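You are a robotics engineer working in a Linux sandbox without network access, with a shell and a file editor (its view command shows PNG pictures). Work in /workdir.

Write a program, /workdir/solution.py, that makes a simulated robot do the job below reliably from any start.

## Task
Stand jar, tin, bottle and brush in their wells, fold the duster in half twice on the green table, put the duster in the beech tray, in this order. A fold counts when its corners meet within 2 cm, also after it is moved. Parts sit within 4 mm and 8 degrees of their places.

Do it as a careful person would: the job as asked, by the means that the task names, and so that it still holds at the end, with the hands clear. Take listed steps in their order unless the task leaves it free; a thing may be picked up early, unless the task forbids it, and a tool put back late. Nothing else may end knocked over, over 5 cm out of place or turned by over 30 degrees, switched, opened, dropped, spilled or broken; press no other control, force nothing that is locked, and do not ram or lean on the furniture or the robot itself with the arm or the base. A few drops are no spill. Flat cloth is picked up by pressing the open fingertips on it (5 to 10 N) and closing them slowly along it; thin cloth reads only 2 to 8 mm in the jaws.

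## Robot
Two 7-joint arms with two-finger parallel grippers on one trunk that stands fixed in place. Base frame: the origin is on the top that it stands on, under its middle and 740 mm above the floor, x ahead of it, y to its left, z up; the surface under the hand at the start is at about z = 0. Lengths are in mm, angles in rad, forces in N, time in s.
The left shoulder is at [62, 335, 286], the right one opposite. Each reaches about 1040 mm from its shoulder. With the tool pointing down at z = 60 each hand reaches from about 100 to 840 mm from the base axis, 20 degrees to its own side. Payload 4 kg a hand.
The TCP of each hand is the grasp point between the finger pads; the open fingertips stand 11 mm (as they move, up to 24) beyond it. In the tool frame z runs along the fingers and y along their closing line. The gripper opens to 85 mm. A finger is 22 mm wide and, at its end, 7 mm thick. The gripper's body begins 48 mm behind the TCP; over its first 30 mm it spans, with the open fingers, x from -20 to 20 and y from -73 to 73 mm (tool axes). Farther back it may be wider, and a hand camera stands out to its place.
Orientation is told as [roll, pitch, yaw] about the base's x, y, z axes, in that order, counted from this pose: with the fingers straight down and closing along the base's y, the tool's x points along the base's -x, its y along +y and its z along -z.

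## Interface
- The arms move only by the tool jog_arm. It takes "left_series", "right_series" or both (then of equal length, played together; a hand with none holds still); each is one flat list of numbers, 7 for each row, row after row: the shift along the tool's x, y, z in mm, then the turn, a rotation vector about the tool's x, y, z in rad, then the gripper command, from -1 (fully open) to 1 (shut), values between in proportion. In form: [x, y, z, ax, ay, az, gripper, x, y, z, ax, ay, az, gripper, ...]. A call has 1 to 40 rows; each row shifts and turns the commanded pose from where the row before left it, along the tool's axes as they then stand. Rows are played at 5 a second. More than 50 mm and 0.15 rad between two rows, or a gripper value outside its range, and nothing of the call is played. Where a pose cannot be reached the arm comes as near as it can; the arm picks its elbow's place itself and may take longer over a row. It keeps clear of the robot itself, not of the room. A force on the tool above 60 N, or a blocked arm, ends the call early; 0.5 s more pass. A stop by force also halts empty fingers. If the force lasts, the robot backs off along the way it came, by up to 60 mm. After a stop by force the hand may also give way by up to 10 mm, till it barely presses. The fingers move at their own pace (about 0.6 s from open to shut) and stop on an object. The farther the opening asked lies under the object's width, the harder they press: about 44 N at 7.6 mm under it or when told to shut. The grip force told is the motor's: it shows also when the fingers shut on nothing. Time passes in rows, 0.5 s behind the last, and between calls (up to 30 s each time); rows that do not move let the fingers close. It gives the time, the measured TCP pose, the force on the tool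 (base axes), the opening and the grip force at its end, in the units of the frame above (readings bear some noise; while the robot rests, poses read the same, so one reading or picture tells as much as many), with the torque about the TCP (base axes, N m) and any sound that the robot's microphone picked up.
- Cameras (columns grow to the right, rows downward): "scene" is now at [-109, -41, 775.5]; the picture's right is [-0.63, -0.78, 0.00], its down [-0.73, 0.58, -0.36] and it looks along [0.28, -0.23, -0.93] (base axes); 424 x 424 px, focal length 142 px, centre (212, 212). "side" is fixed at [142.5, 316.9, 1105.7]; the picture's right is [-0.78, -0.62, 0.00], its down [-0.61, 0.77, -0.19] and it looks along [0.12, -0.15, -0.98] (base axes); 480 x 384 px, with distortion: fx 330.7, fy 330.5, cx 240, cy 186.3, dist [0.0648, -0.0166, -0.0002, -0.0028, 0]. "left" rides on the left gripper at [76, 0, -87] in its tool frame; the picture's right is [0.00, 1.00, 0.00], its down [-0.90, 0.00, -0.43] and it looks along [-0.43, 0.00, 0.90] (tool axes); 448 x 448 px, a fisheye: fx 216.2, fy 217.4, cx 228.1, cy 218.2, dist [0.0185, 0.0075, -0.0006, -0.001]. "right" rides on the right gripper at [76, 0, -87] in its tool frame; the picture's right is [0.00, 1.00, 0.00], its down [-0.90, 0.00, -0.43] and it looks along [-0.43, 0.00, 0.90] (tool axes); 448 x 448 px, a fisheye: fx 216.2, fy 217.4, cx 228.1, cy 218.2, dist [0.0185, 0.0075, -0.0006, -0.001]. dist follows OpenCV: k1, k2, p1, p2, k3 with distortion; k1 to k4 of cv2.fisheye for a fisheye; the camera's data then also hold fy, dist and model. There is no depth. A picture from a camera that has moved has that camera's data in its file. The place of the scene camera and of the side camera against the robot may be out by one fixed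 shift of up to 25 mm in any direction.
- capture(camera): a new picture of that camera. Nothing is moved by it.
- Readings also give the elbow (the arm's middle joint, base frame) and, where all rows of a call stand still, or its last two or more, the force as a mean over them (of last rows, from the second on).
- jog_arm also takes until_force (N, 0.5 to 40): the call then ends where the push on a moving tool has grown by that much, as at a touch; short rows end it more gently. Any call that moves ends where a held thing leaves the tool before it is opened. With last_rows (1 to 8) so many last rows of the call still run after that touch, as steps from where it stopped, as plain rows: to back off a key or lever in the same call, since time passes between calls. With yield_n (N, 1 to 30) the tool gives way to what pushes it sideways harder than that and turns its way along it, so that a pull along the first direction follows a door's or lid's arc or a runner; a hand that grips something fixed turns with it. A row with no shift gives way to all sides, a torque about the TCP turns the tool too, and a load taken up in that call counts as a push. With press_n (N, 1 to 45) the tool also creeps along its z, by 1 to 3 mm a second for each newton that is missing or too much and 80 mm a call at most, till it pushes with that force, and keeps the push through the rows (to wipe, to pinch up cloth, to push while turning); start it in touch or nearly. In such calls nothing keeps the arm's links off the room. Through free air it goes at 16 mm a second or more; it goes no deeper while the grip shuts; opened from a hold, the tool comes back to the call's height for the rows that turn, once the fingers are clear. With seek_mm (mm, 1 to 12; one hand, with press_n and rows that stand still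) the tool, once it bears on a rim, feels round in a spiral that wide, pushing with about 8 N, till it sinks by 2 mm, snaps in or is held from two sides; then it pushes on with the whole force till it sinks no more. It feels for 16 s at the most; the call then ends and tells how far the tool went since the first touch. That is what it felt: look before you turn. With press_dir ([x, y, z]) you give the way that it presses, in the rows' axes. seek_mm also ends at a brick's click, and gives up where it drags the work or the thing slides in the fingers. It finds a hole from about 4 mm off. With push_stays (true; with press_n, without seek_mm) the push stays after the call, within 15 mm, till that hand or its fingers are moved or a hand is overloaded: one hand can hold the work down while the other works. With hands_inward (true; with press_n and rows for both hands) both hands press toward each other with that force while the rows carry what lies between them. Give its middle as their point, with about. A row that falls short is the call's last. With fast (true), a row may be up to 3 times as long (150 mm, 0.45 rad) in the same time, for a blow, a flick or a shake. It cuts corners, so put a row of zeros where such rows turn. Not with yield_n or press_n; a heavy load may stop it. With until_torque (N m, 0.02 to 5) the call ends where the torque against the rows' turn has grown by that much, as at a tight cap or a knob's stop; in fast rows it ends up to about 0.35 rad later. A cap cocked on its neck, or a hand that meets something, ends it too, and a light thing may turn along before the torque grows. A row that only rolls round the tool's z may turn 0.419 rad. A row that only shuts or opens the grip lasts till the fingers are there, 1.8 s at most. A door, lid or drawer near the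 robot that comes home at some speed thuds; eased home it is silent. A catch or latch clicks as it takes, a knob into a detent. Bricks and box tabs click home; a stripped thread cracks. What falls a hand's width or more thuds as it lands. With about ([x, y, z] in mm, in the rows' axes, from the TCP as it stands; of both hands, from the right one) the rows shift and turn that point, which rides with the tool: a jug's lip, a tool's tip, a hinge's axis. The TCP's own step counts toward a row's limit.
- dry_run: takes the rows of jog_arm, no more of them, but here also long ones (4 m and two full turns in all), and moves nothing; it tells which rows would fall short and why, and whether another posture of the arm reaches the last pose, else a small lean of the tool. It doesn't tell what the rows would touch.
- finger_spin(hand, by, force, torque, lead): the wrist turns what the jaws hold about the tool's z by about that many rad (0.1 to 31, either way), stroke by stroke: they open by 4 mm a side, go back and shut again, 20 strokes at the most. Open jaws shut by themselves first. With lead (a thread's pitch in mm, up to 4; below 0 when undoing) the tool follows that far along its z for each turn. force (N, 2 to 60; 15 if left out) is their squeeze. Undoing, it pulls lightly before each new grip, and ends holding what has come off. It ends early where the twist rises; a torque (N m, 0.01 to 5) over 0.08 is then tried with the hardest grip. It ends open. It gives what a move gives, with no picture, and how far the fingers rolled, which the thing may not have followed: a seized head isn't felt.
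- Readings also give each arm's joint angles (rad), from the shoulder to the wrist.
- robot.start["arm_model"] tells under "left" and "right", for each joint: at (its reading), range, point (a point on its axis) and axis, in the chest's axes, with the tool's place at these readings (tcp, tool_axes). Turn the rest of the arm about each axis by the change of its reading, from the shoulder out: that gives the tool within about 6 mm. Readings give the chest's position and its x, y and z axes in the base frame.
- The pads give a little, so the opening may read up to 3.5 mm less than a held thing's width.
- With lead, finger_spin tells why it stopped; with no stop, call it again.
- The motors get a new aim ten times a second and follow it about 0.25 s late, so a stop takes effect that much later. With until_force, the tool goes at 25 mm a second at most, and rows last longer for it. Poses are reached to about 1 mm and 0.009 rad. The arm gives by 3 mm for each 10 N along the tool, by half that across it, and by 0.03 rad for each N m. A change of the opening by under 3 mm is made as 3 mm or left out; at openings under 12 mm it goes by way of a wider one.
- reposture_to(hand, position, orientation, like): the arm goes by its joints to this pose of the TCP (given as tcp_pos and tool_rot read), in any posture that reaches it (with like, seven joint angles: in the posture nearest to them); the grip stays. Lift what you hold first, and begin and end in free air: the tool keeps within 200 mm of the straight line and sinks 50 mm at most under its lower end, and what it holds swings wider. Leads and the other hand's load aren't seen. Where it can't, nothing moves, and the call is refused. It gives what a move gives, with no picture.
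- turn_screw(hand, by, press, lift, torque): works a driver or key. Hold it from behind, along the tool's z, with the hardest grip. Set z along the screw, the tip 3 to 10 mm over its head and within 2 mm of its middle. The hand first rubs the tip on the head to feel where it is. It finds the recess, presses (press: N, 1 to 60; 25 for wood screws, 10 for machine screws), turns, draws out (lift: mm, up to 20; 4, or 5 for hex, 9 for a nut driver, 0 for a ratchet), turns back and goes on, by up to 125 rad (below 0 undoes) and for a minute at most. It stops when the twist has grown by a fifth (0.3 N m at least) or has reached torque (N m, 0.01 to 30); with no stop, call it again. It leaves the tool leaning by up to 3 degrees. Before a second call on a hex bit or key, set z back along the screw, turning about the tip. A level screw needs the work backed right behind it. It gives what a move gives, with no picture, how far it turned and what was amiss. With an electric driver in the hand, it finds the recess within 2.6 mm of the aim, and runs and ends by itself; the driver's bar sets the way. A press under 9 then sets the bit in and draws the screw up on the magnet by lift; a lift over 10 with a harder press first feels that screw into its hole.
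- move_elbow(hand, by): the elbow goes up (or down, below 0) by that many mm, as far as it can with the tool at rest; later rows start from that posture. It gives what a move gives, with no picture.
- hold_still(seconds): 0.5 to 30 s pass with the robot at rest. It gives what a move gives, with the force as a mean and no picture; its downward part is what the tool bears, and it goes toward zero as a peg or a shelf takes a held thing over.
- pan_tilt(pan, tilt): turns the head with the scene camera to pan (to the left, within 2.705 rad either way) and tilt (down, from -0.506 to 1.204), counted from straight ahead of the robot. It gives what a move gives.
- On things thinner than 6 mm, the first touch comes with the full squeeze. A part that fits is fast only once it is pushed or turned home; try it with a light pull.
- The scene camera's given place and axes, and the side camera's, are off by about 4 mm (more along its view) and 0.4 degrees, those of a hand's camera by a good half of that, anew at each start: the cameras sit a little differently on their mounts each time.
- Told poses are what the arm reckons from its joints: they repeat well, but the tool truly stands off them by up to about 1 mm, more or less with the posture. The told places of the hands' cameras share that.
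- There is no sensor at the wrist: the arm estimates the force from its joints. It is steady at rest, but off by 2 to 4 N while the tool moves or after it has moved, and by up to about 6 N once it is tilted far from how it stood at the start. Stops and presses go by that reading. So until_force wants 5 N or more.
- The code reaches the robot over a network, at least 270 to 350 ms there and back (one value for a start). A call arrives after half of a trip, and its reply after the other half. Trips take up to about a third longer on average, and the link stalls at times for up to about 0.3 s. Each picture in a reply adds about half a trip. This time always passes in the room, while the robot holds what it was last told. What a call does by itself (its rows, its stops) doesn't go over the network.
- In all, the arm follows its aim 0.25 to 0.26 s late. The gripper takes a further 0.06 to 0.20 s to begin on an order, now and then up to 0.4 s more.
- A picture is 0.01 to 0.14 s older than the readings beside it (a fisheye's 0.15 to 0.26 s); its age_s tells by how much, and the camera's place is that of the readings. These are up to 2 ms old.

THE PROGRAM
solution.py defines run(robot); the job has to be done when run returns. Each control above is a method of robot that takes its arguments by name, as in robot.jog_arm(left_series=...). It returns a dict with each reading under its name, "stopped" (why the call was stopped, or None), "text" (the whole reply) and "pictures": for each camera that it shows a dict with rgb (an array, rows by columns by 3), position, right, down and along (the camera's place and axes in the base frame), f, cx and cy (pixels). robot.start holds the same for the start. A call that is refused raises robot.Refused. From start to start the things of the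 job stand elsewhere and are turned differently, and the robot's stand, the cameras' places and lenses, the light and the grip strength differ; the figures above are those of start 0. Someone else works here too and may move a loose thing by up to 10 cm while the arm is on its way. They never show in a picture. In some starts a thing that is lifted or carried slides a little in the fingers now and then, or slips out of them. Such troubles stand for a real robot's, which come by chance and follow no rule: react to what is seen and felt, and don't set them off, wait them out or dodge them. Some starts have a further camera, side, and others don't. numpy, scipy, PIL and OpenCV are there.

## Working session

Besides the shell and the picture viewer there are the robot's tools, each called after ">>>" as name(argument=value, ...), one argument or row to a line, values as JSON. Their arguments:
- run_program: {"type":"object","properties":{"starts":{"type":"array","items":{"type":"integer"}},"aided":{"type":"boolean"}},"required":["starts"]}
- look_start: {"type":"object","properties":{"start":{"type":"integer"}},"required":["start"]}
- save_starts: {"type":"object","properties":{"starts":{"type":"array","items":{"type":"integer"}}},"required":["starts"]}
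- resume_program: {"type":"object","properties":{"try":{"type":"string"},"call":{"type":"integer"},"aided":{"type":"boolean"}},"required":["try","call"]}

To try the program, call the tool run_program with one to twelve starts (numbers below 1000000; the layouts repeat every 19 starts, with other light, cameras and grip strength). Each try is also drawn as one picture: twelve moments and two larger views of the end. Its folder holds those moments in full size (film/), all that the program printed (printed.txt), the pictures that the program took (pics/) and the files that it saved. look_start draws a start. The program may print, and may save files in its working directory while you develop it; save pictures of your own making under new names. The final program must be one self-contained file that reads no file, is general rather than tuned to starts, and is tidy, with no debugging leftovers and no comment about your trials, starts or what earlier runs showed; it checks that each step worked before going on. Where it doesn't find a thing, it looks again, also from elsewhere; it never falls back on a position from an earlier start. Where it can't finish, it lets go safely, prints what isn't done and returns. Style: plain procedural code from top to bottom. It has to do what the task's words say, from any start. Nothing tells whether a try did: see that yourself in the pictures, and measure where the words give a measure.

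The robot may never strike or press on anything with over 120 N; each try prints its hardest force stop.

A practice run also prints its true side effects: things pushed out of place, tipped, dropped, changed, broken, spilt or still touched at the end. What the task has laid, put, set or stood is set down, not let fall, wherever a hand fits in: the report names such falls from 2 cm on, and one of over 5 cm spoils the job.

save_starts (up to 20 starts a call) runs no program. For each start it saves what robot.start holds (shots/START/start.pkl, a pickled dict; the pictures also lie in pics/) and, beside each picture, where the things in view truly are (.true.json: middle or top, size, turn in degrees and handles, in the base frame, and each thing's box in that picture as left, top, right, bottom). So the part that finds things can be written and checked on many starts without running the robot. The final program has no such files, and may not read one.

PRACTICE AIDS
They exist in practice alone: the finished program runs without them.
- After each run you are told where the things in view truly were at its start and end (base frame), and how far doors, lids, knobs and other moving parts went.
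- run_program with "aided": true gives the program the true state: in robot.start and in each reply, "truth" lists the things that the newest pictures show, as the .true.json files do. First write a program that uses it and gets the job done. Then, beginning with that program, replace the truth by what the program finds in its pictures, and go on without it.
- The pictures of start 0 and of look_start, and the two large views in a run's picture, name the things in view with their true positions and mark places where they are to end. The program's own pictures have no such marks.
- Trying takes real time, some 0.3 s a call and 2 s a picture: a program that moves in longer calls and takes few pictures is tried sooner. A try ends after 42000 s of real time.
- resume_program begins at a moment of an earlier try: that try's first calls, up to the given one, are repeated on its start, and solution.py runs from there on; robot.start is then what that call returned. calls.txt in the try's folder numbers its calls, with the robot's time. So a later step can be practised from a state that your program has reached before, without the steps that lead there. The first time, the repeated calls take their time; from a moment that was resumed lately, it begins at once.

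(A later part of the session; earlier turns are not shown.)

```bash
cd /workdir; cat src/f_items.py
```

```text
# ---------------------------------------------------------------- jar, tin, bottle and brush

UPRIGHT = turn(np.arange(24)[:, None] * np.pi / 12 * UP)
CARRYING_STEP = 15.0


def look_at_holder(hand, spin=None):
    """Look straight down on the holder and fit it. Gives the view, the middle of its top and its angle."""
    for _ in range(3):
        middle = at_height(scene["solids"]["holder"][0][0], HOLDER_TOP)
        view = look_at(middle, 240, [hand], spin=spin)
        contrast, found, angle = fit_holder(view, rise=True)
        print("holder", round(contrast, 2), (found - middle).round(1))  # DEBUG
        if contrast > 0.9 and abs(found[2] - HOLDER_TOP) < 12:
            move_holder(found, angle)
            return view, found, angle
        find_holder([view], middle, 270)
    raise Trouble("the holder cannot be made out")


def calibrate(hand):
    """Find how the hand's camera sits on its mount, from two opposite views of the holder."""
    if (hand, "mount") in scene:
        return
    looks = [look_at_holder(hand, spin) for spin in (-1.4, 1.4)]
    terms = [np.c_[view["tool"], -np.eye(3, 2)] for view, _, _ in looks] + [0.05 * np.eye(3, 5)]
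    targets = [UP * HOLDER_TOP - found for _, found, _ in looks] + [np.zeros(3)]
    solution = np.linalg.lstsq(np.concatenate(terms), np.concatenate(targets), rcond=None)[0]
    print("mount", hand, solution.round(1))  # DEBUG
    if norm(solution[:3]) > 12:
        raise Trouble("the two views of the holder do not agree")
    scene[hand, "mount"] = solution[:3]
    move_holder(solution[3:], looks[0][2] + wrap(looks[1][2] - looks[0][2]) / 2)


def item_hull(name, grip):
    """Points round the thing in the tool's frame, when it is held with this grip."""
    points = [circle_edges(UP * z, UP, RADIUS[name])[::3, 0] for z in (0, HEIGHT[name] / 2, HEIGHT[name])]
    return (np.concatenate(points) - grip[0]) @ grip[1]


def lying_frames(axes, sign):
    """The frames of a lying thing: x up or down, z toward its top."""
    return np.stack([sign * UP + 0 * axes, sign * np.cross(axes, UP), axes], -1)


def grips_of(name, leans):
    """Ways to take the thing as it is: the tool's pose in the thing's own frame, the frames it may count in, a cost."""
    axis, radius = scene[name][1], RADIUS[name]
    if axis[2] > 0.5:
        return [(tip_pose(UP * (27 + 11 * abs(pitch)), tool_axes(0.0, (pitch, 0, 0)), 2 * radius), UPRIGHT, 2 * abs(pitch))
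                for pitch in (0.0, -0.2, 0.2, -0.4, 0.4)]
    return [(tip_pose(np.array([-sign * (radius - spare - 11 * math.sin(abs(lean))), 0, 0.43 * HEIGHT[name]]),
                      tool_axes(0.0, (sign * (np.pi / 2 - lean), 0, 0)), 2 * radius),
             lying_frames(axis[None], sign), 0.3 * abs(lean - np.mean(leans)) + (spare - 3) / 10)
            for sign in (-1, 1) for lean in leans for spare in (3, 8, 11) if spare + 5 * abs(lean) < radius]


def grip_pose(foot, frames, grip):
    return foot + frames @ grip[0], frames @ grip[1]


def grip_cost(hand, name, poses, opening):
    """How hard it is to stand at these poses round the thing with the fingers this far open."""
    points = in_base(poses, hand_hull(opening))
    spin = wrap(facing_of(poses[1]) - angle_of(poses[0] - SHOULDER[hand]))
    return (pose_cost(hand, poses) + tight(things_gap(points, (name, "board", "holder")), 3, 16) + 0.02 * spin ** 2
            + tight(things_gap(points, set(scene["solids"]) - {"board", "holder"}), 0.5, 3)
            + tight(points[..., 16:, 2].min(-1), 5, 15))


def free_spots(name):
    """Places on the felt with room round them, from which a hand can take the thing on to its well."""
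    spots = grid(scene[name][0], 400, 40).reshape(-1, 3)
    spots = spots[(things_gap(spots[:, None], (name,)) > 80) & (ground(spots) == 0)
                  & (box_distance(spots, scene["table"]) < -90) & (feet_gap(spots) > 110)]
    costs = []
    for hand in HANDS:
        ends = np.concatenate([spots, well_of(name)[None]]) + UP * 50
        cost = pose_cost(hand, (ends, tool_axes(angle_of(ends - SHOULDER[hand]))))
        costs.append(cost[:-1] + cost[-1])
    costs = np.min(costs, 0) + norm(spots - scene[name][0]) / 1500
    return [(spots[index], costs[index]) for index in np.argsort(costs)[:25]]


def plan_move(name, hands, goals, lying=False):
    """The easiest way to take the thing and stand or lay it on one of the goals (place, cost)."""
    best = {"cost": np.inf}
    for hand in hands:
        for grip, frames, extra in grips_of(name, np.arange(-0.4, 0.41, 0.2) if lying else np.arange(0.4, 1.11, 0.1)):
            takes = grip_pose(scene[name][0], frames, grip)
            take_costs = grip_cost(hand, name, takes, 2 * RADIUS[name] + 22) + extra + 0.1 * ((hand, "mount") not in scene)
            take = np.argmin(take_costs)
            for place, place_cost in goals:
                if take_costs[take] + place_cost >= best["cost"]:
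                    break
                foot, ends = place, UPRIGHT
                if lying:
                    axis = across(unit(at_height(place - SHOULDER[hand]))) * SIDE[hand]
                    foot, ends = lying_foot(name, place, axis), lying_frames(axis[None], frames[0, 2, 0])
                put_costs = grip_cost(hand, name, grip_pose(foot, ends, grip), 2 * RADIUS[name] + 14)
                if take_costs[take] + place_cost + put_costs.min() < best["cost"]:
                    best = dict(cost=take_costs[take] + place_cost + put_costs.min(), hand=hand, grip=grip, foot=foot,
                                take=(takes[0][take], takes[1][take]), frame=ends[np.argmin(put_costs)])
    return best


def well_cost(name):
    """How hard the standing thing's well is to get at, with the best hand and grip."""
    return min(extra + grip_cost(hand, name, grip_pose(well_of(name), frames, grip), 2 * RADIUS[name] + 14).min()
               for hand in HANDS for grip, frames, extra in grips_of(name, ()))


def plan_for(name, hands=HANDS):
    """Into the well if that can be done; else upright onto the felt; else laid so that it can be set upright next."""
    standing = scene[name][1][2] > 0.5
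    plans = [dict(plan_move(name, hands, [(well_of(name), 0.0)]), to_well=True)] if standing else []
    if not standing or plans[0]["cost"] > 1:
        detour = 1 + well_cost(name) if standing else 0
        plans.append(plan_move(name, hands, [(spot, cost + detour) for spot, cost in free_spots(name)]))
    if not standing and plans[0]["cost"] > 1.2:
        plans.append(plan_move(name, hands, [(spot, cost + 1) for spot, cost in free_spots(name)], lying=True))
    plan = min(plans, key=lambda option: option["cost"])
    if "hand" not in plan:
        raise Trouble(f"there is no room to put the {name} down")
    return plan


def nudge_item(name, hand):
    """Push a lying thing along its axis, with shut fingers, until there is room round it."""
    foot, axis = scene[name]
    middle, options = foot + axis * HEIGHT[name] / 2, []
    for way, aside, length in itertools.product((axis, -axis), (-5, 0, 5), range(30, 181, 15)):
        first = at_height(middle - way * (HEIGHT[name] / 2 + 18) + across(way) * aside, BOARD_TOP + 4)
        tips = first + way * np.linspace(0, length + 18, 10)[:, None]
        end = middle + way * (length + np.linspace(-0.5, 0.5, 5)[:, None] * HEIGHT[name])
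        room = min(things_gap(at_height(end, HOLDER_TOP / 2), (name,)), feet_gap(end).min() - 60, -box_distance(end, scene["table"]).max())
        for quarter in range(4):
            poses = tip_pose(tips, tool_axes(np.full(len(tips), angle_of(way) + quarter * np.pi / 2)), 8.0)
            cost = grip_cost(hand, name, poses, 8.0).max() + tight(room - RADIUS[name], 15, 30) + length / 300 + abs(aside) / 50
            options.append((cost, list(zip(*poses))))
    cost, poses = min(options, key=lambda option: option[0])
    print("nudge", name, round(cost, 2), poses[0][0].round(), poses[-1][0].round())  # DEBUG
    if cost > 4 or axis[2] > 0.5:
        raise Trouble(f"no hand can get at the {name}")
    go(hand, shifted(poses[0], UP * 90), opening=8.0)
    if move(hand, poses[0], until_force=8):
        move(hand, poses[-1], until_force=8)
    move(hand, shifted(pose_of(hand), UP * 110))
    scene["surveyed"] = False


def look_at_item(name, hand):
    """Look straight down on the thing and note exactly where it is."""
    foot, axis = scene[name]
    middle = foot + axis * HEIGHT[name] / 2
    view = look_at(at_height(middle, scene["solids"][name][1]), 210, [hand])
    score = find_item(name, scene[name, "views"] + [view], middle, 24)
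    contrast, foot, axis = fit_item(name, view)
    print("top", name, round(score, 2), round(contrast, 2), (foot + axis * HEIGHT[name] / 2).round(1), axis.round(2))  # DEBUG
    if contrast < 0.4:
        raise Trouble(f"the {name} is not where it was")
    keep_item(name, foot, axis)


def pick_item(name, plan):
    """Take the thing, after a last look at it from between the fingers."""
    hand, take, width = plan["hand"], plan["take"], 2 * RADIUS[name]
    standing = scene[name][1][2] > 0.5
    go(hand, shifted(take, -take[1][:, 2] * (HEIGHT[name] - 10 if standing else 60)), opening=min(width + 36, 85.0))
    view = capture(hand)
    contrast, foot, axis = fit_item(name, view)
    score = item_scores(name, [view], foot[None], axis)[0]
    print("near", name, round(score, 2), round(contrast, 2), (foot - scene[name][0]).round(1))  # DEBUG
    if contrast + score < (1.1 if standing else 0.7) or norm(np.cross(foot - scene[name][0], axis)) > 6.5:
        raise Trouble(f"the {name} is not where it was")
    if not move(hand, take, opening=width + 22, until_force=8):
        if norm(pose_of(hand)[0] - take[0]) > 7:
            raise Trouble(f"the fingers met something on their way to the {name}")
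        move(hand, shifted(pose_of(hand), UP * 2))
    set_opening(hand, width - 8, 3)
    print("held", name, opening_of(hand), arm["readings"][hand + "_finger_force"])  # DEBUG
    if abs(opening_of(hand) - width + 1) > 4:
        raise Trouble(f"the {name} is not in the fingers")
    arm[hand, "load"] = item_hull(name, plan["grip"])
    del scene["solids"][name], scene[name]


def check_hold(name, hand):
    if opening_of(hand) < 2 * RADIUS[name] - 5.5:
        raise Trouble(f"the {name} has slipped out of the fingers")


def foot_height(plan):
    """How high the foot of the held thing is."""
    position, axes = pose_of(plan["hand"])
    return (position - axes @ plan["grip"][1].T @ plan["grip"][0])[2]


def release_item(name, hand, foot, axis):
    """Let go of the thing and rise clear of it."""
    set_opening(hand, 2 * RADIUS[name] + 14, 2)
    arm[hand, "load"] = NO_LOAD
    keep_item(name, foot, axis)
    move(hand, shifted(pose_of(hand), UP * HEIGHT[name]))


def set_on_felt(name, plan):
    hand, put = plan["hand"], grip_pose(plan["foot"], plan["frame"], plan["grip"])
    go(hand, shifted(put, UP * 25), lowest=put[0][2] + 25, step=CARRYING_STEP)
    check_hold(name, hand)
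    move(hand, shifted(put, -UP * 6), until_force=5)
    print("stood", round(foot_height(plan), 1))  # DEBUG
    release_item(name, hand, plan["foot"], plan["frame"][:, 2])


def stand_in_well(name, plan):
    """Lower the held thing into its well, feeling for the well if it meets the rim."""
    hand = plan["hand"]
    for attempt in range(4):
        before = scene["solids"]["holder"][0][0]
        confirmed = attempt > 0 and norm((look_at_holder(hand)[1] - before)[:2]) < 4
        frames = turn(UP * scene["solids"]["holder"][0][1]) @ UPRIGHT
        puts = grip_pose(well_of(name), frames, plan["grip"])
        inward = unit(at_height(scene["solids"]["holder"][0][0] - well_of(name)))
        frame = frames[np.argmin(grip_cost(hand, name, puts, 2 * RADIUS[name] + 14) - 0.15 * frames[..., 0] @ inward)]
        over = shifted(grip_pose(well_of(name), frame, plan["grip"]), UP * 42)
        go(hand, over, lowest=over[0][2], step=CARRYING_STEP)
        check_hold(name, hand)
        contrast, middle, _ = fit_holder(capture(hand), 4.0)
        shift = norm((middle - scene["solids"]["holder"][0][0])[:2])
        print("over", name, round(contrast, 2), (middle - scene["solids"]["holder"][0][0]).round(1))  # DEBUG
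        if (contrast < 0.6 or shift > 3) and not confirmed:
            continue
        move(hand, shifted(over, -UP * 48), until_force=7)
        height = foot_height(plan)
        print("down", round(height, 1), arm["readings"][hand + "_contact_force"])  # DEBUG
        if height > HOLDER_TOP - 5:
            move(hand, *[pose_of(hand)] * 3, press_n=10, seek_mm=5, press_dir=(-UP @ pose_of(hand)[1]).tolist())
            print("seek", round(foot_height(plan), 1), arm["readings"][hand + "_contact_force"])  # DEBUG
        elif height > WELL_FLOOR + 2:
            move(hand, shifted(pose_of(hand), UP * (WELL_FLOOR - 4 - height)), until_force=10)
        check_hold(name, hand)
        if foot_height(plan) < max(HOLDER_TOP - 10, height - 12):
            release_item(name, hand, well_of(name), UP)
            return
        move(hand, over)
    raise Trouble(f"the {name} does not go into its well")


def check_well(name, hand):
    """Look whether the thing stands in its well."""
    view = look_at_holder(hand)[0]
    contrast, foot, _ = fit_item(name, view)
    print("well", name, round(contrast, 2), (foot - well_of(name)).round(1))  # DEBUG
    if contrast < 0.4 or norm(foot - well_of(name)) > 6.5:
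        del scene[name]
        raise Trouble(f"the {name} is not seen in its well")


def move_item(name):
    """Take the thing one step on: into its well, upright onto the felt, or out of a tight place."""
    hand = plan_for(name)["hand"]
    calibrate(hand)
    look_at_item(name, hand)
    plan = plan_for(name, [hand])
    print("plan", name, hand, round(plan["cost"], 2), plan.get("to_well"), lean_of(plan["take"][1]).round(2))  # DEBUG
    if plan["cost"] > 4:
        nudge_item(name, hand)
    elif plan.get("to_well"):
        pick_item(name, plan)
        stand_in_well(name, plan)
        check_well(name, hand)
    else:
        pick_item(name, plan)
        set_on_felt(name, plan)
        scene[name, "views"] = [look_at(scene["solids"][name][0][0], 280, [hand], slant=0.55)]


def free_hands():
    """Set down what the hands hold, open them and lift them clear."""
    for hand in HANDS:
        if arm[hand, "opening"] < 50 and opening_of(hand) > 0.5:
            if len(arm[hand, "load"]) and opening_of(hand) > arm[hand, "opening"] + 2.5:
                points = in_base(pose_of(hand), np.concatenate([arm[hand, "load"], hand_hull(60)]))
                shifts = grid((0, 0), 160, 20).reshape(-1, 3)
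                lowered = points - UP * points[:, 2].min() + shifts[:, None]
                clear = (things_gap(lowered) > 10) & (box_distance(lowered[:, 0], scene["table"]) < -50)
                move(hand, shifted(pose_of(hand), UP * max(0, 110 - points[:, 2].min())))
                move(hand, shifted(pose_of(hand), shifts[np.argmin(norm(shifts) + 1000 * ~clear)]))
            move(hand, shifted(pose_of(hand), -UP * max(pose_of(hand)[0][2] - 24, 0)), until_force=6)
        arm[hand, "load"] = NO_LOAD
        if arm[hand, "opening"] < 85:
            set_opening(hand, min(opening_of(hand) + 20, 85.0), 2)
        if pose_of(hand)[0][2] < 150:
            move(hand, (at_height(pose_of(hand)[0], 160), pose_of(hand)[1]))


def stand_in_wells():
    """Stand the four things in their wells, in their order."""
    failures = 0
    for _ in range(24):
        try:
            if not scene.get("surveyed"):
                survey()
                scene["surveyed"] = True
            waiting = [name for name in BANDS if not in_well(name)]
            if not waiting:
                return
            move_item(waiting[0])
        except Trouble as trouble:
            failures, scene["surveyed"] = failures + 1, False
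            print(f"Looking again: {trouble}.")
            free_hands()
            if failures > 8:
                break
    raise Trouble("not all four things could be stood in their wells")
```

```bash
cd /workdir; ls; wc -l src/*.py; cat dev/build.sh; cat dev/x63.py
```

```text
__pycache__
dev
log.txt
out
pics
runs
shots
solution.py
src
src_069
src_096
src_124
src_128
src_130
src_134
src_141
src_before_turn
start0
   108 src/a_geometry.py
   156 src/b_model.py
   220 src/c_motion.py
   213 src/d_vision.py
   267 src/e_survey.py
   319 src/f_items.py
   330 src/g_duster_sight.py
   387 src/h_duster_moves.py
   132 src/i_stow.py
   412 src/j_duster.py
    46 src/z_run.py
  2590 total
cd /workdir; cat src/[a-y]_*.py $1 > solution.py
final_run=run
_release=release_duster
def release_duster(): OUT.append('!'); _release()
def watched(f,tag):
    def g(corner,*a):
        if not arm['robot'].truth: return f(corner,*a)
        tip,outward=corner['tip'],corner['outward']
        C0=true_corners(); f(corner,*a)
        hand=min(HANDS,key=lambda h:norm(pose_of(h)[0]-tip)); capture(hand); C=true_corners()
        if C is not None and C0 is not None:
            loc=lambda C:np.c_[(C-tip)@outward,(C-tip)@across(outward),C[:,2]].round()
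            d=dict(stage=tag,bent=arm.get('bent'),v=arm['robot'].k,call=arm['robot'].n,t=arm['readings']['time_s'],before=loc(C0).tolist(),after=loc(C).tolist(),a=plain(a),short=plain(corner.get('short')))
            open('rec.jsonl','a').write(json.dumps(d,default=float)+'\n')
            near=norm((C0-tip)[:,:2]); i=np.argmax(C0[:,2]-99*(near>near.min()+25)); B,A=loc(C0)[i],loc(C)[i]
            OUT.append(f'{tag[0]}{i}({B[0]:.0f}z{B[2]:.0f}>{A[0]:.0f}z{A[2]:.0f}'+(f',{arm["bent"]})' if tag=='bend' else ')'))
    return g
stroke_out=watched(stroke_out,'stroke'); bend_back=watched(bend_back,'bend')
CAP=1500
def run(robot):
    global CAP
    spy=Spy(robot); spy.quiet=True
    if not spy.truth:
        CAP=1e9; return final_run(spy)
    try:
        begin(spy); stand_in_wells(); OUT.append(f'I{arm["readings"]["time_s"]:.0f}')
        get_ready()
        fold_and_stow(); OUT.append(f'DONE{arm["readings"]["time_s"]:.0f}')
    except Trouble as t: print('TROUBLE',t)
    except Enough: OUT.append('cap')
    except Exception: print('TROUBLE',traceback.format_exc()[-600:])
    try:
        _release()
        for h in HANDS: park(h)
    except Exception: print('TROUBLE',traceback.format_exc()[-400:])
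    print('!',' '.join(OUT))
```

```bash
cd /workdir; cat src/f_items.py
```

```text
# ---------------------------------------------------------------- jar, tin, bottle and brush

UPRIGHT = turn(np.arange(24)[:, None] * np.pi / 12 * UP)
CARRYING_STEP = 15.0


def look_at_holder(hand, spin=None):
    """Look straight down on the holder and fit it. Gives the view, the middle of its top and its angle."""
    for _ in range(3):
        middle = at_height(scene["solids"]["holder"][0][0], HOLDER_TOP)
        view = look_at(middle, 240, [hand], spin=spin)
        contrast, found, angle = fit_holder(view, rise=True)
        print("holder", round(contrast, 2), (found - middle).round(1))  # DEBUG
        if contrast > 0.9 and abs(found[2] - HOLDER_TOP) < 12:
            move_holder(found, angle)
            return view, found, angle
        find_holder([view], middle, 270)
    raise Trouble("the holder cannot be made out")


def calibrate(hand):
    """Find how the hand's camera sits on its mount, from two opposite views of the holder."""
    if (hand, "mount") in scene:
        return
    looks = [look_at_holder(hand, spin) for spin in (-1.4, 1.4)]
    terms = [np.c_[view["tool"], -np.eye(3, 2)] for view, _, _ in looks] + [0.05 * np.eye(3, 5)]
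    targets = [UP * HOLDER_TOP - found for _, found, _ in looks] + [np.zeros(3)]
    solution = np.linalg.lstsq(np.concatenate(terms), np.concatenate(targets), rcond=None)[0]
    print("mount", hand, solution.round(1))  # DEBUG
    if norm(solution[:3]) > 12:
        raise Trouble("the two views of the holder do not agree")
    scene[hand, "mount"] = solution[:3]
    move_holder(solution[3:], looks[0][2] + wrap(looks[1][2] - looks[0][2]) / 2)


def item_hull(name, grip):
    """Points round the thing in the tool's frame, when it is held with this grip."""
    points = [circle_edges(UP * z, UP, RADIUS[name])[::3, 0] for z in (0, HEIGHT[name] / 2, HEIGHT[name])]
    return (np.concatenate(points) - grip[0]) @ grip[1]


def lying_frames(axes, sign):
    """The frames of a lying thing: x up or down, z toward its top."""
    return np.stack([sign * UP + 0 * axes, sign * np.cross(axes, UP), axes], -1)


def grips_of(name, leans):
    """Ways to take the thing as it is: the tool's pose in the thing's own frame, the frames it may count in, a cost."""
    axis, radius = scene[name][1], RADIUS[name]
    if axis[2] > 0.5:
        return [(tip_pose(UP * (27 + 11 * abs(pitch)), tool_axes(0.0, (pitch, 0, 0)), 2 * radius), UPRIGHT, 2 * abs(pitch))
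                for pitch in (0.0, -0.2, 0.2, -0.4, 0.4)]
    return [(tip_pose(np.array([-sign * (radius - spare - 11 * math.sin(abs(lean))), 0, 0.43 * HEIGHT[name]]),
                      tool_axes(0.0, (sign * (np.pi / 2 - lean), 0, 0)), 2 * radius),
             lying_frames(axis[None], sign), 0.3 * abs(lean - np.mean(leans)) + (spare - 3) / 10)
            for sign in (-1, 1) for lean in leans for spare in (3, 8, 11) if spare + 5 * abs(lean) < radius]


def grip_pose(foot, frames, grip):
    return foot + frames @ grip[0], frames @ grip[1]


def grip_cost(hand, name, poses, opening):
    """How hard it is to stand at these poses round the thing with the fingers this far open."""
    points = in_base(poses, hand_hull(opening))
    spin = wrap(facing_of(poses[1]) - angle_of(poses[0] - SHOULDER[hand]))
    return (pose_cost(hand, poses) + tight(things_gap(points, (name, "board", "holder")), 3, 16) + 0.02 * spin ** 2
            + tight(things_gap(points, set(scene["solids"]) - {"board", "holder"}), 0.5, 3)
            + tight(points[..., 16:, 2].min(-1), 5, 15))


def free_spots(name):
    """Places on the felt with room round them, from which a hand can take the thing on to its well."""
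    spots = grid(scene[name][0], 400, 40).reshape(-1, 3)
    spots = spots[(things_gap(spots[:, None], (name,)) > 80) & (ground(spots) == 0)
                  & (box_distance(spots, scene["table"]) < -90) & (feet_gap(spots) > 110)]
    costs = []
    for hand in HANDS:
        ends = np.concatenate([spots, well_of(name)[None]]) + UP * 50
        cost = pose_cost(hand, (ends, tool_axes(angle_of(ends - SHOULDER[hand]))))
        costs.append(cost[:-1] + cost[-1])
    costs = np.min(costs, 0) + norm(spots - scene[name][0]) / 1500
    return [(spots[index], costs[index]) for index in np.argsort(costs)[:25]]


def plan_move(name, hands, goals, lying=False):
    """The easiest way to take the thing and stand or lay it on one of the goals (place, cost)."""
    best = {"cost": np.inf}
    for hand in hands:
        for grip, frames, extra in grips_of(name, np.arange(-0.4, 0.41, 0.2) if lying else np.arange(0.4, 1.11, 0.1)):
            takes = grip_pose(scene[name][0], frames, grip)
            take_costs = grip_cost(hand, name, takes, 2 * RADIUS[name] + 22) + extra + 0.1 * ((hand, "mount") not in scene)
            take = np.argmin(take_costs)
            for place, place_cost in goals:
                if take_costs[take] + place_cost >= best["cost"]:
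                    break
                foot, ends = place, UPRIGHT
                if lying:
                    axis = across(unit(at_height(place - SHOULDER[hand]))) * SIDE[hand]
                    foot, ends = lying_foot(name, place, axis), lying_frames(axis[None], frames[0, 2, 0])
                put_costs = grip_cost(hand, name, grip_pose(foot, ends, grip), 2 * RADIUS[name] + 14)
                if take_costs[take] + place_cost + put_costs.min() < best["cost"]:
                    best = dict(cost=take_costs[take] + place_cost + put_costs.min(), hand=hand, grip=grip, foot=foot,
                                take=(takes[0][take], takes[1][take]), frame=ends[np.argmin(put_costs)])
    return best


def well_cost(name):
    """How hard the standing thing's well is to get at, with the best hand and grip."""
    return min(extra + grip_cost(hand, name, grip_pose(well_of(name), frames, grip), 2 * RADIUS[name] + 14).min()
               for hand in HANDS for grip, frames, extra in grips_of(name, ()))


def plan_for(name, hands=HANDS):
    """Into the well if that can be done; else upright onto the felt; else laid so that it can be set upright next."""
    standing = scene[name][1][2] > 0.5
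    plans = [dict(plan_move(name, hands, [(well_of(name), 0.0)]), to_well=True)] if standing else []
    if not standing or plans[0]["cost"] > 1:
        detour = 1 + well_cost(name) if standing else 0
        plans.append(plan_move(name, hands, [(spot, cost + detour) for spot, cost in free_spots(name)]))
    if not standing and plans[0]["cost"] > 1.2:
        plans.append(plan_move(name, hands, [(spot, cost + 1) for spot, cost in free_spots(name)], lying=True))
    plan = min(plans, key=lambda option: option["cost"])
    if "hand" not in plan:
        raise Trouble(f"there is no room to put the {name} down")
    return plan


def nudge_item(name, hand):
    """Push a lying thing along its axis, with shut fingers, until there is room round it."""
    foot, axis = scene[name]
    middle, options = foot + axis * HEIGHT[name] / 2, []
    for way, aside, length in itertools.product((axis, -axis), (-5, 0, 5), range(30, 181, 15)):
        first = at_height(middle - way * (HEIGHT[name] / 2 + 18) + across(way) * aside, BOARD_TOP + 4)
        tips = first + way * np.linspace(0, length + 18, 10)[:, None]
        end = middle + way * (length + np.linspace(-0.5, 0.5, 5)[:, None] * HEIGHT[name])
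        room = min(things_gap(at_height(end, HOLDER_TOP / 2), (name,)), feet_gap(end).min() - 60, -box_distance(end, scene["table"]).max())
        for quarter in range(4):
            poses = tip_pose(tips, tool_axes(np.full(len(tips), angle_of(way) + quarter * np.pi / 2)), 8.0)
            cost = grip_cost(hand, name, poses, 8.0).max() + tight(room - RADIUS[name], 15, 30) + length / 300 + abs(aside) / 50
            options.append((cost, list(zip(*poses))))
    cost, poses = min(options, key=lambda option: option[0])
    print("nudge", name, round(cost, 2), poses[0][0].round(), poses[-1][0].round())  # DEBUG
    if cost > 4 or axis[2] > 0.5:
        raise Trouble(f"no hand can get at the {name}")
    go(hand, shifted(poses[0], UP * 90), opening=8.0)
    if move(hand, poses[0], until_force=8):
        move(hand, poses[-1], until_force=8)
    move(hand, shifted(pose_of(hand), UP * 110))
    scene["surveyed"] = False


def look_at_item(name, hand):
    """Look straight down on the thing and note exactly where it is."""
    foot, axis = scene[name]
    middle = foot + axis * HEIGHT[name] / 2
    view = look_at(at_height(middle, scene["solids"][name][1]), 210, [hand])
    score = find_item(name, scene[name, "views"] + [view], middle, 24)
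    contrast, foot, axis = fit_item(name, view)
    print("top", name, round(score, 2), round(contrast, 2), (foot + axis * HEIGHT[name] / 2).round(1), axis.round(2))  # DEBUG
    if contrast < 0.4:
        raise Trouble(f"the {name} is not where it was")
    keep_item(name, foot, axis)


def pick_item(name, plan):
    """Take the thing, after a last look at it from between the fingers."""
    hand, take, width = plan["hand"], plan["take"], 2 * RADIUS[name]
    standing = scene[name][1][2] > 0.5
    go(hand, shifted(take, -take[1][:, 2] * (HEIGHT[name] - 10 if standing else 60)), opening=min(width + 36, 85.0))
    view = capture(hand)
    contrast, foot, axis = fit_item(name, view)
    score = item_scores(name, [view], foot[None], axis)[0]
    print("near", name, round(score, 2), round(contrast, 2), (foot - scene[name][0]).round(1))  # DEBUG
    if contrast + score < (1.1 if standing else 0.7) or norm(np.cross(foot - scene[name][0], axis)) > 6.5:
        raise Trouble(f"the {name} is not where it was")
    if not move(hand, take, opening=width + 22, until_force=8):
        if norm(pose_of(hand)[0] - take[0]) > 7:
            raise Trouble(f"the fingers met something on their way to the {name}")
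        move(hand, shifted(pose_of(hand), UP * 2))
    set_opening(hand, width - 8, 3)
    print("held", name, opening_of(hand), arm["readings"][hand + "_finger_force"])  # DEBUG
    if abs(opening_of(hand) - width + 1) > 4:
        raise Trouble(f"the {name} is not in the fingers")
    arm[hand, "load"] = item_hull(name, plan["grip"])
    del scene["solids"][name], scene[name]


def check_hold(name, hand):
    if opening_of(hand) < 2 * RADIUS[name] - 5.5:
        raise Trouble(f"the {name} has slipped out of the fingers")


def foot_height(plan):
    """How high the foot of the held thing is."""
    position, axes = pose_of(plan["hand"])
    return (position - axes @ plan["grip"][1].T @ plan["grip"][0])[2]


def release_item(name, hand, foot, axis):
    """Let go of the thing and rise clear of it."""
    set_opening(hand, 2 * RADIUS[name] + 14, 2)
    arm[hand, "load"] = NO_LOAD
    keep_item(name, foot, axis)
    move(hand, shifted(pose_of(hand), UP * HEIGHT[name]))


def set_on_felt(name, plan):
    hand, put = plan["hand"], grip_pose(plan["foot"], plan["frame"], plan["grip"])
    go(hand, shifted(put, UP * 25), lowest=put[0][2] + 25, step=CARRYING_STEP)
    check_hold(name, hand)
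    move(hand, shifted(put, -UP * 6), until_force=5)
    print("stood", round(foot_height(plan), 1))  # DEBUG
    release_item(name, hand, plan["foot"], plan["frame"][:, 2])


def stand_in_well(name, plan):
    """Lower the held thing into its well, feeling for the well if it meets the rim."""
    hand = plan["hand"]
    for attempt in range(4):
        before = scene["solids"]["holder"][0][0]
        confirmed = attempt > 0 and norm((look_at_holder(hand)[1] - before)[:2]) < 4
        frames = turn(UP * scene["solids"]["holder"][0][1]) @ UPRIGHT
        puts = grip_pose(well_of(name), frames, plan["grip"])
        inward = unit(at_height(scene["solids"]["holder"][0][0] - well_of(name)))
        frame = frames[np.argmin(grip_cost(hand, name, puts, 2 * RADIUS[name] + 14) - 0.15 * frames[..., 0] @ inward)]
        over = shifted(grip_pose(well_of(name), frame, plan["grip"]), UP * 42)
        go(hand, over, lowest=over[0][2], step=CARRYING_STEP)
        check_hold(name, hand)
        contrast, middle, _ = fit_holder(capture(hand), 4.0)
        shift = norm((middle - scene["solids"]["holder"][0][0])[:2])
        print("over", name, round(contrast, 2), (middle - scene["solids"]["holder"][0][0]).round(1))  # DEBUG
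        if (contrast < 0.6 or shift > 3) and not confirmed:
            continue
        move(hand, shifted(over, -UP * 48), until_force=7)
        height = foot_height(plan)
        print("down", round(height, 1), arm["readings"][hand + "_contact_force"])  # DEBUG
        if height > HOLDER_TOP - 5:
            move(hand, *[pose_of(hand)] * 3, press_n=10, seek_mm=5, press_dir=(-UP @ pose_of(hand)[1]).tolist())
            print("seek", round(foot_height(plan), 1), arm["readings"][hand + "_contact_force"])  # DEBUG
        elif height > WELL_FLOOR + 2:
            move(hand, shifted(pose_of(hand), UP * (WELL_FLOOR - 4 - height)), until_force=10)
        check_hold(name, hand)
        if foot_height(plan) < max(HOLDER_TOP - 10, height - 12):
            release_item(name, hand, well_of(name), UP)
            return
        move(hand, over)
    raise Trouble(f"the {name} does not go into its well")


def check_well(name, hand):
    """Look whether the thing stands in its well."""
    view = look_at_holder(hand)[0]
    contrast, foot, _ = fit_item(name, view)
    print("well", name, round(contrast, 2), (foot - well_of(name)).round(1))  # DEBUG
    if contrast < 0.4 or norm(foot - well_of(name)) > 6.5:
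        del scene[name]
        raise Trouble(f"the {name} is not seen in its well")


def move_item(name):
    """Take the thing one step on: into its well, upright onto the felt, or out of a tight place."""
    hand = plan_for(name)["hand"]
    calibrate(hand)
    look_at_item(name, hand)
    plan = plan_for(name, [hand])
    print("plan", name, hand, round(plan["cost"], 2), plan.get("to_well"), lean_of(plan["take"][1]).round(2))  # DEBUG
    if plan["cost"] > 4:
        nudge_item(name, hand)
    elif plan.get("to_well"):
        pick_item(name, plan)
        stand_in_well(name, plan)
        check_well(name, hand)
    else:
        pick_item(name, plan)
        set_on_felt(name, plan)
        scene[name, "views"] = [look_at(scene["solids"][name][0][0], 280, [hand], slant=0.55)]


def free_hands():
    """Set down what the hands hold, open them and lift them clear."""
    for hand in HANDS:
        if arm[hand, "opening"] < 50 and opening_of(hand) > 0.5:
            if len(arm[hand, "load"]) and opening_of(hand) > arm[hand, "opening"] + 2.5:
                points = in_base(pose_of(hand), np.concatenate([arm[hand, "load"], hand_hull(60)]))
                shifts = grid((0, 0), 160, 20).reshape(-1, 3)
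                lowered = points - UP * points[:, 2].min() + shifts[:, None]
                clear = (things_gap(lowered) > 10) & (box_distance(lowered[:, 0], scene["table"]) < -50)
                move(hand, shifted(pose_of(hand), UP * max(0, 110 - points[:, 2].min())))
                move(hand, shifted(pose_of(hand), shifts[np.argmin(norm(shifts) + 1000 * ~clear)]))
            move(hand, shifted(pose_of(hand), -UP * max(pose_of(hand)[0][2] - 24, 0)), until_force=6)
        arm[hand, "load"] = NO_LOAD
        if arm[hand, "opening"] < 85:
            set_opening(hand, min(opening_of(hand) + 20, 85.0), 2)
        if pose_of(hand)[0][2] < 150:
            move(hand, (at_height(pose_of(hand)[0], 160), pose_of(hand)[1]))


def stand_in_wells():
    """Stand the four things in their wells, in their order."""
    failures = 0
    for _ in range(24):
        try:
            if not scene.get("surveyed"):
                survey()
                scene["surveyed"] = True
            waiting = [name for name in BANDS if not in_well(name)]
            if not waiting:
                return
            move_item(waiting[0])
        except Trouble as trouble:
            failures, scene["surveyed"] = failures + 1, False
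            print(f"Looking again: {trouble}.")
            free_hands()
            if failures > 8:
                break
    raise Trouble("not all four things could be stood in their wells")
```

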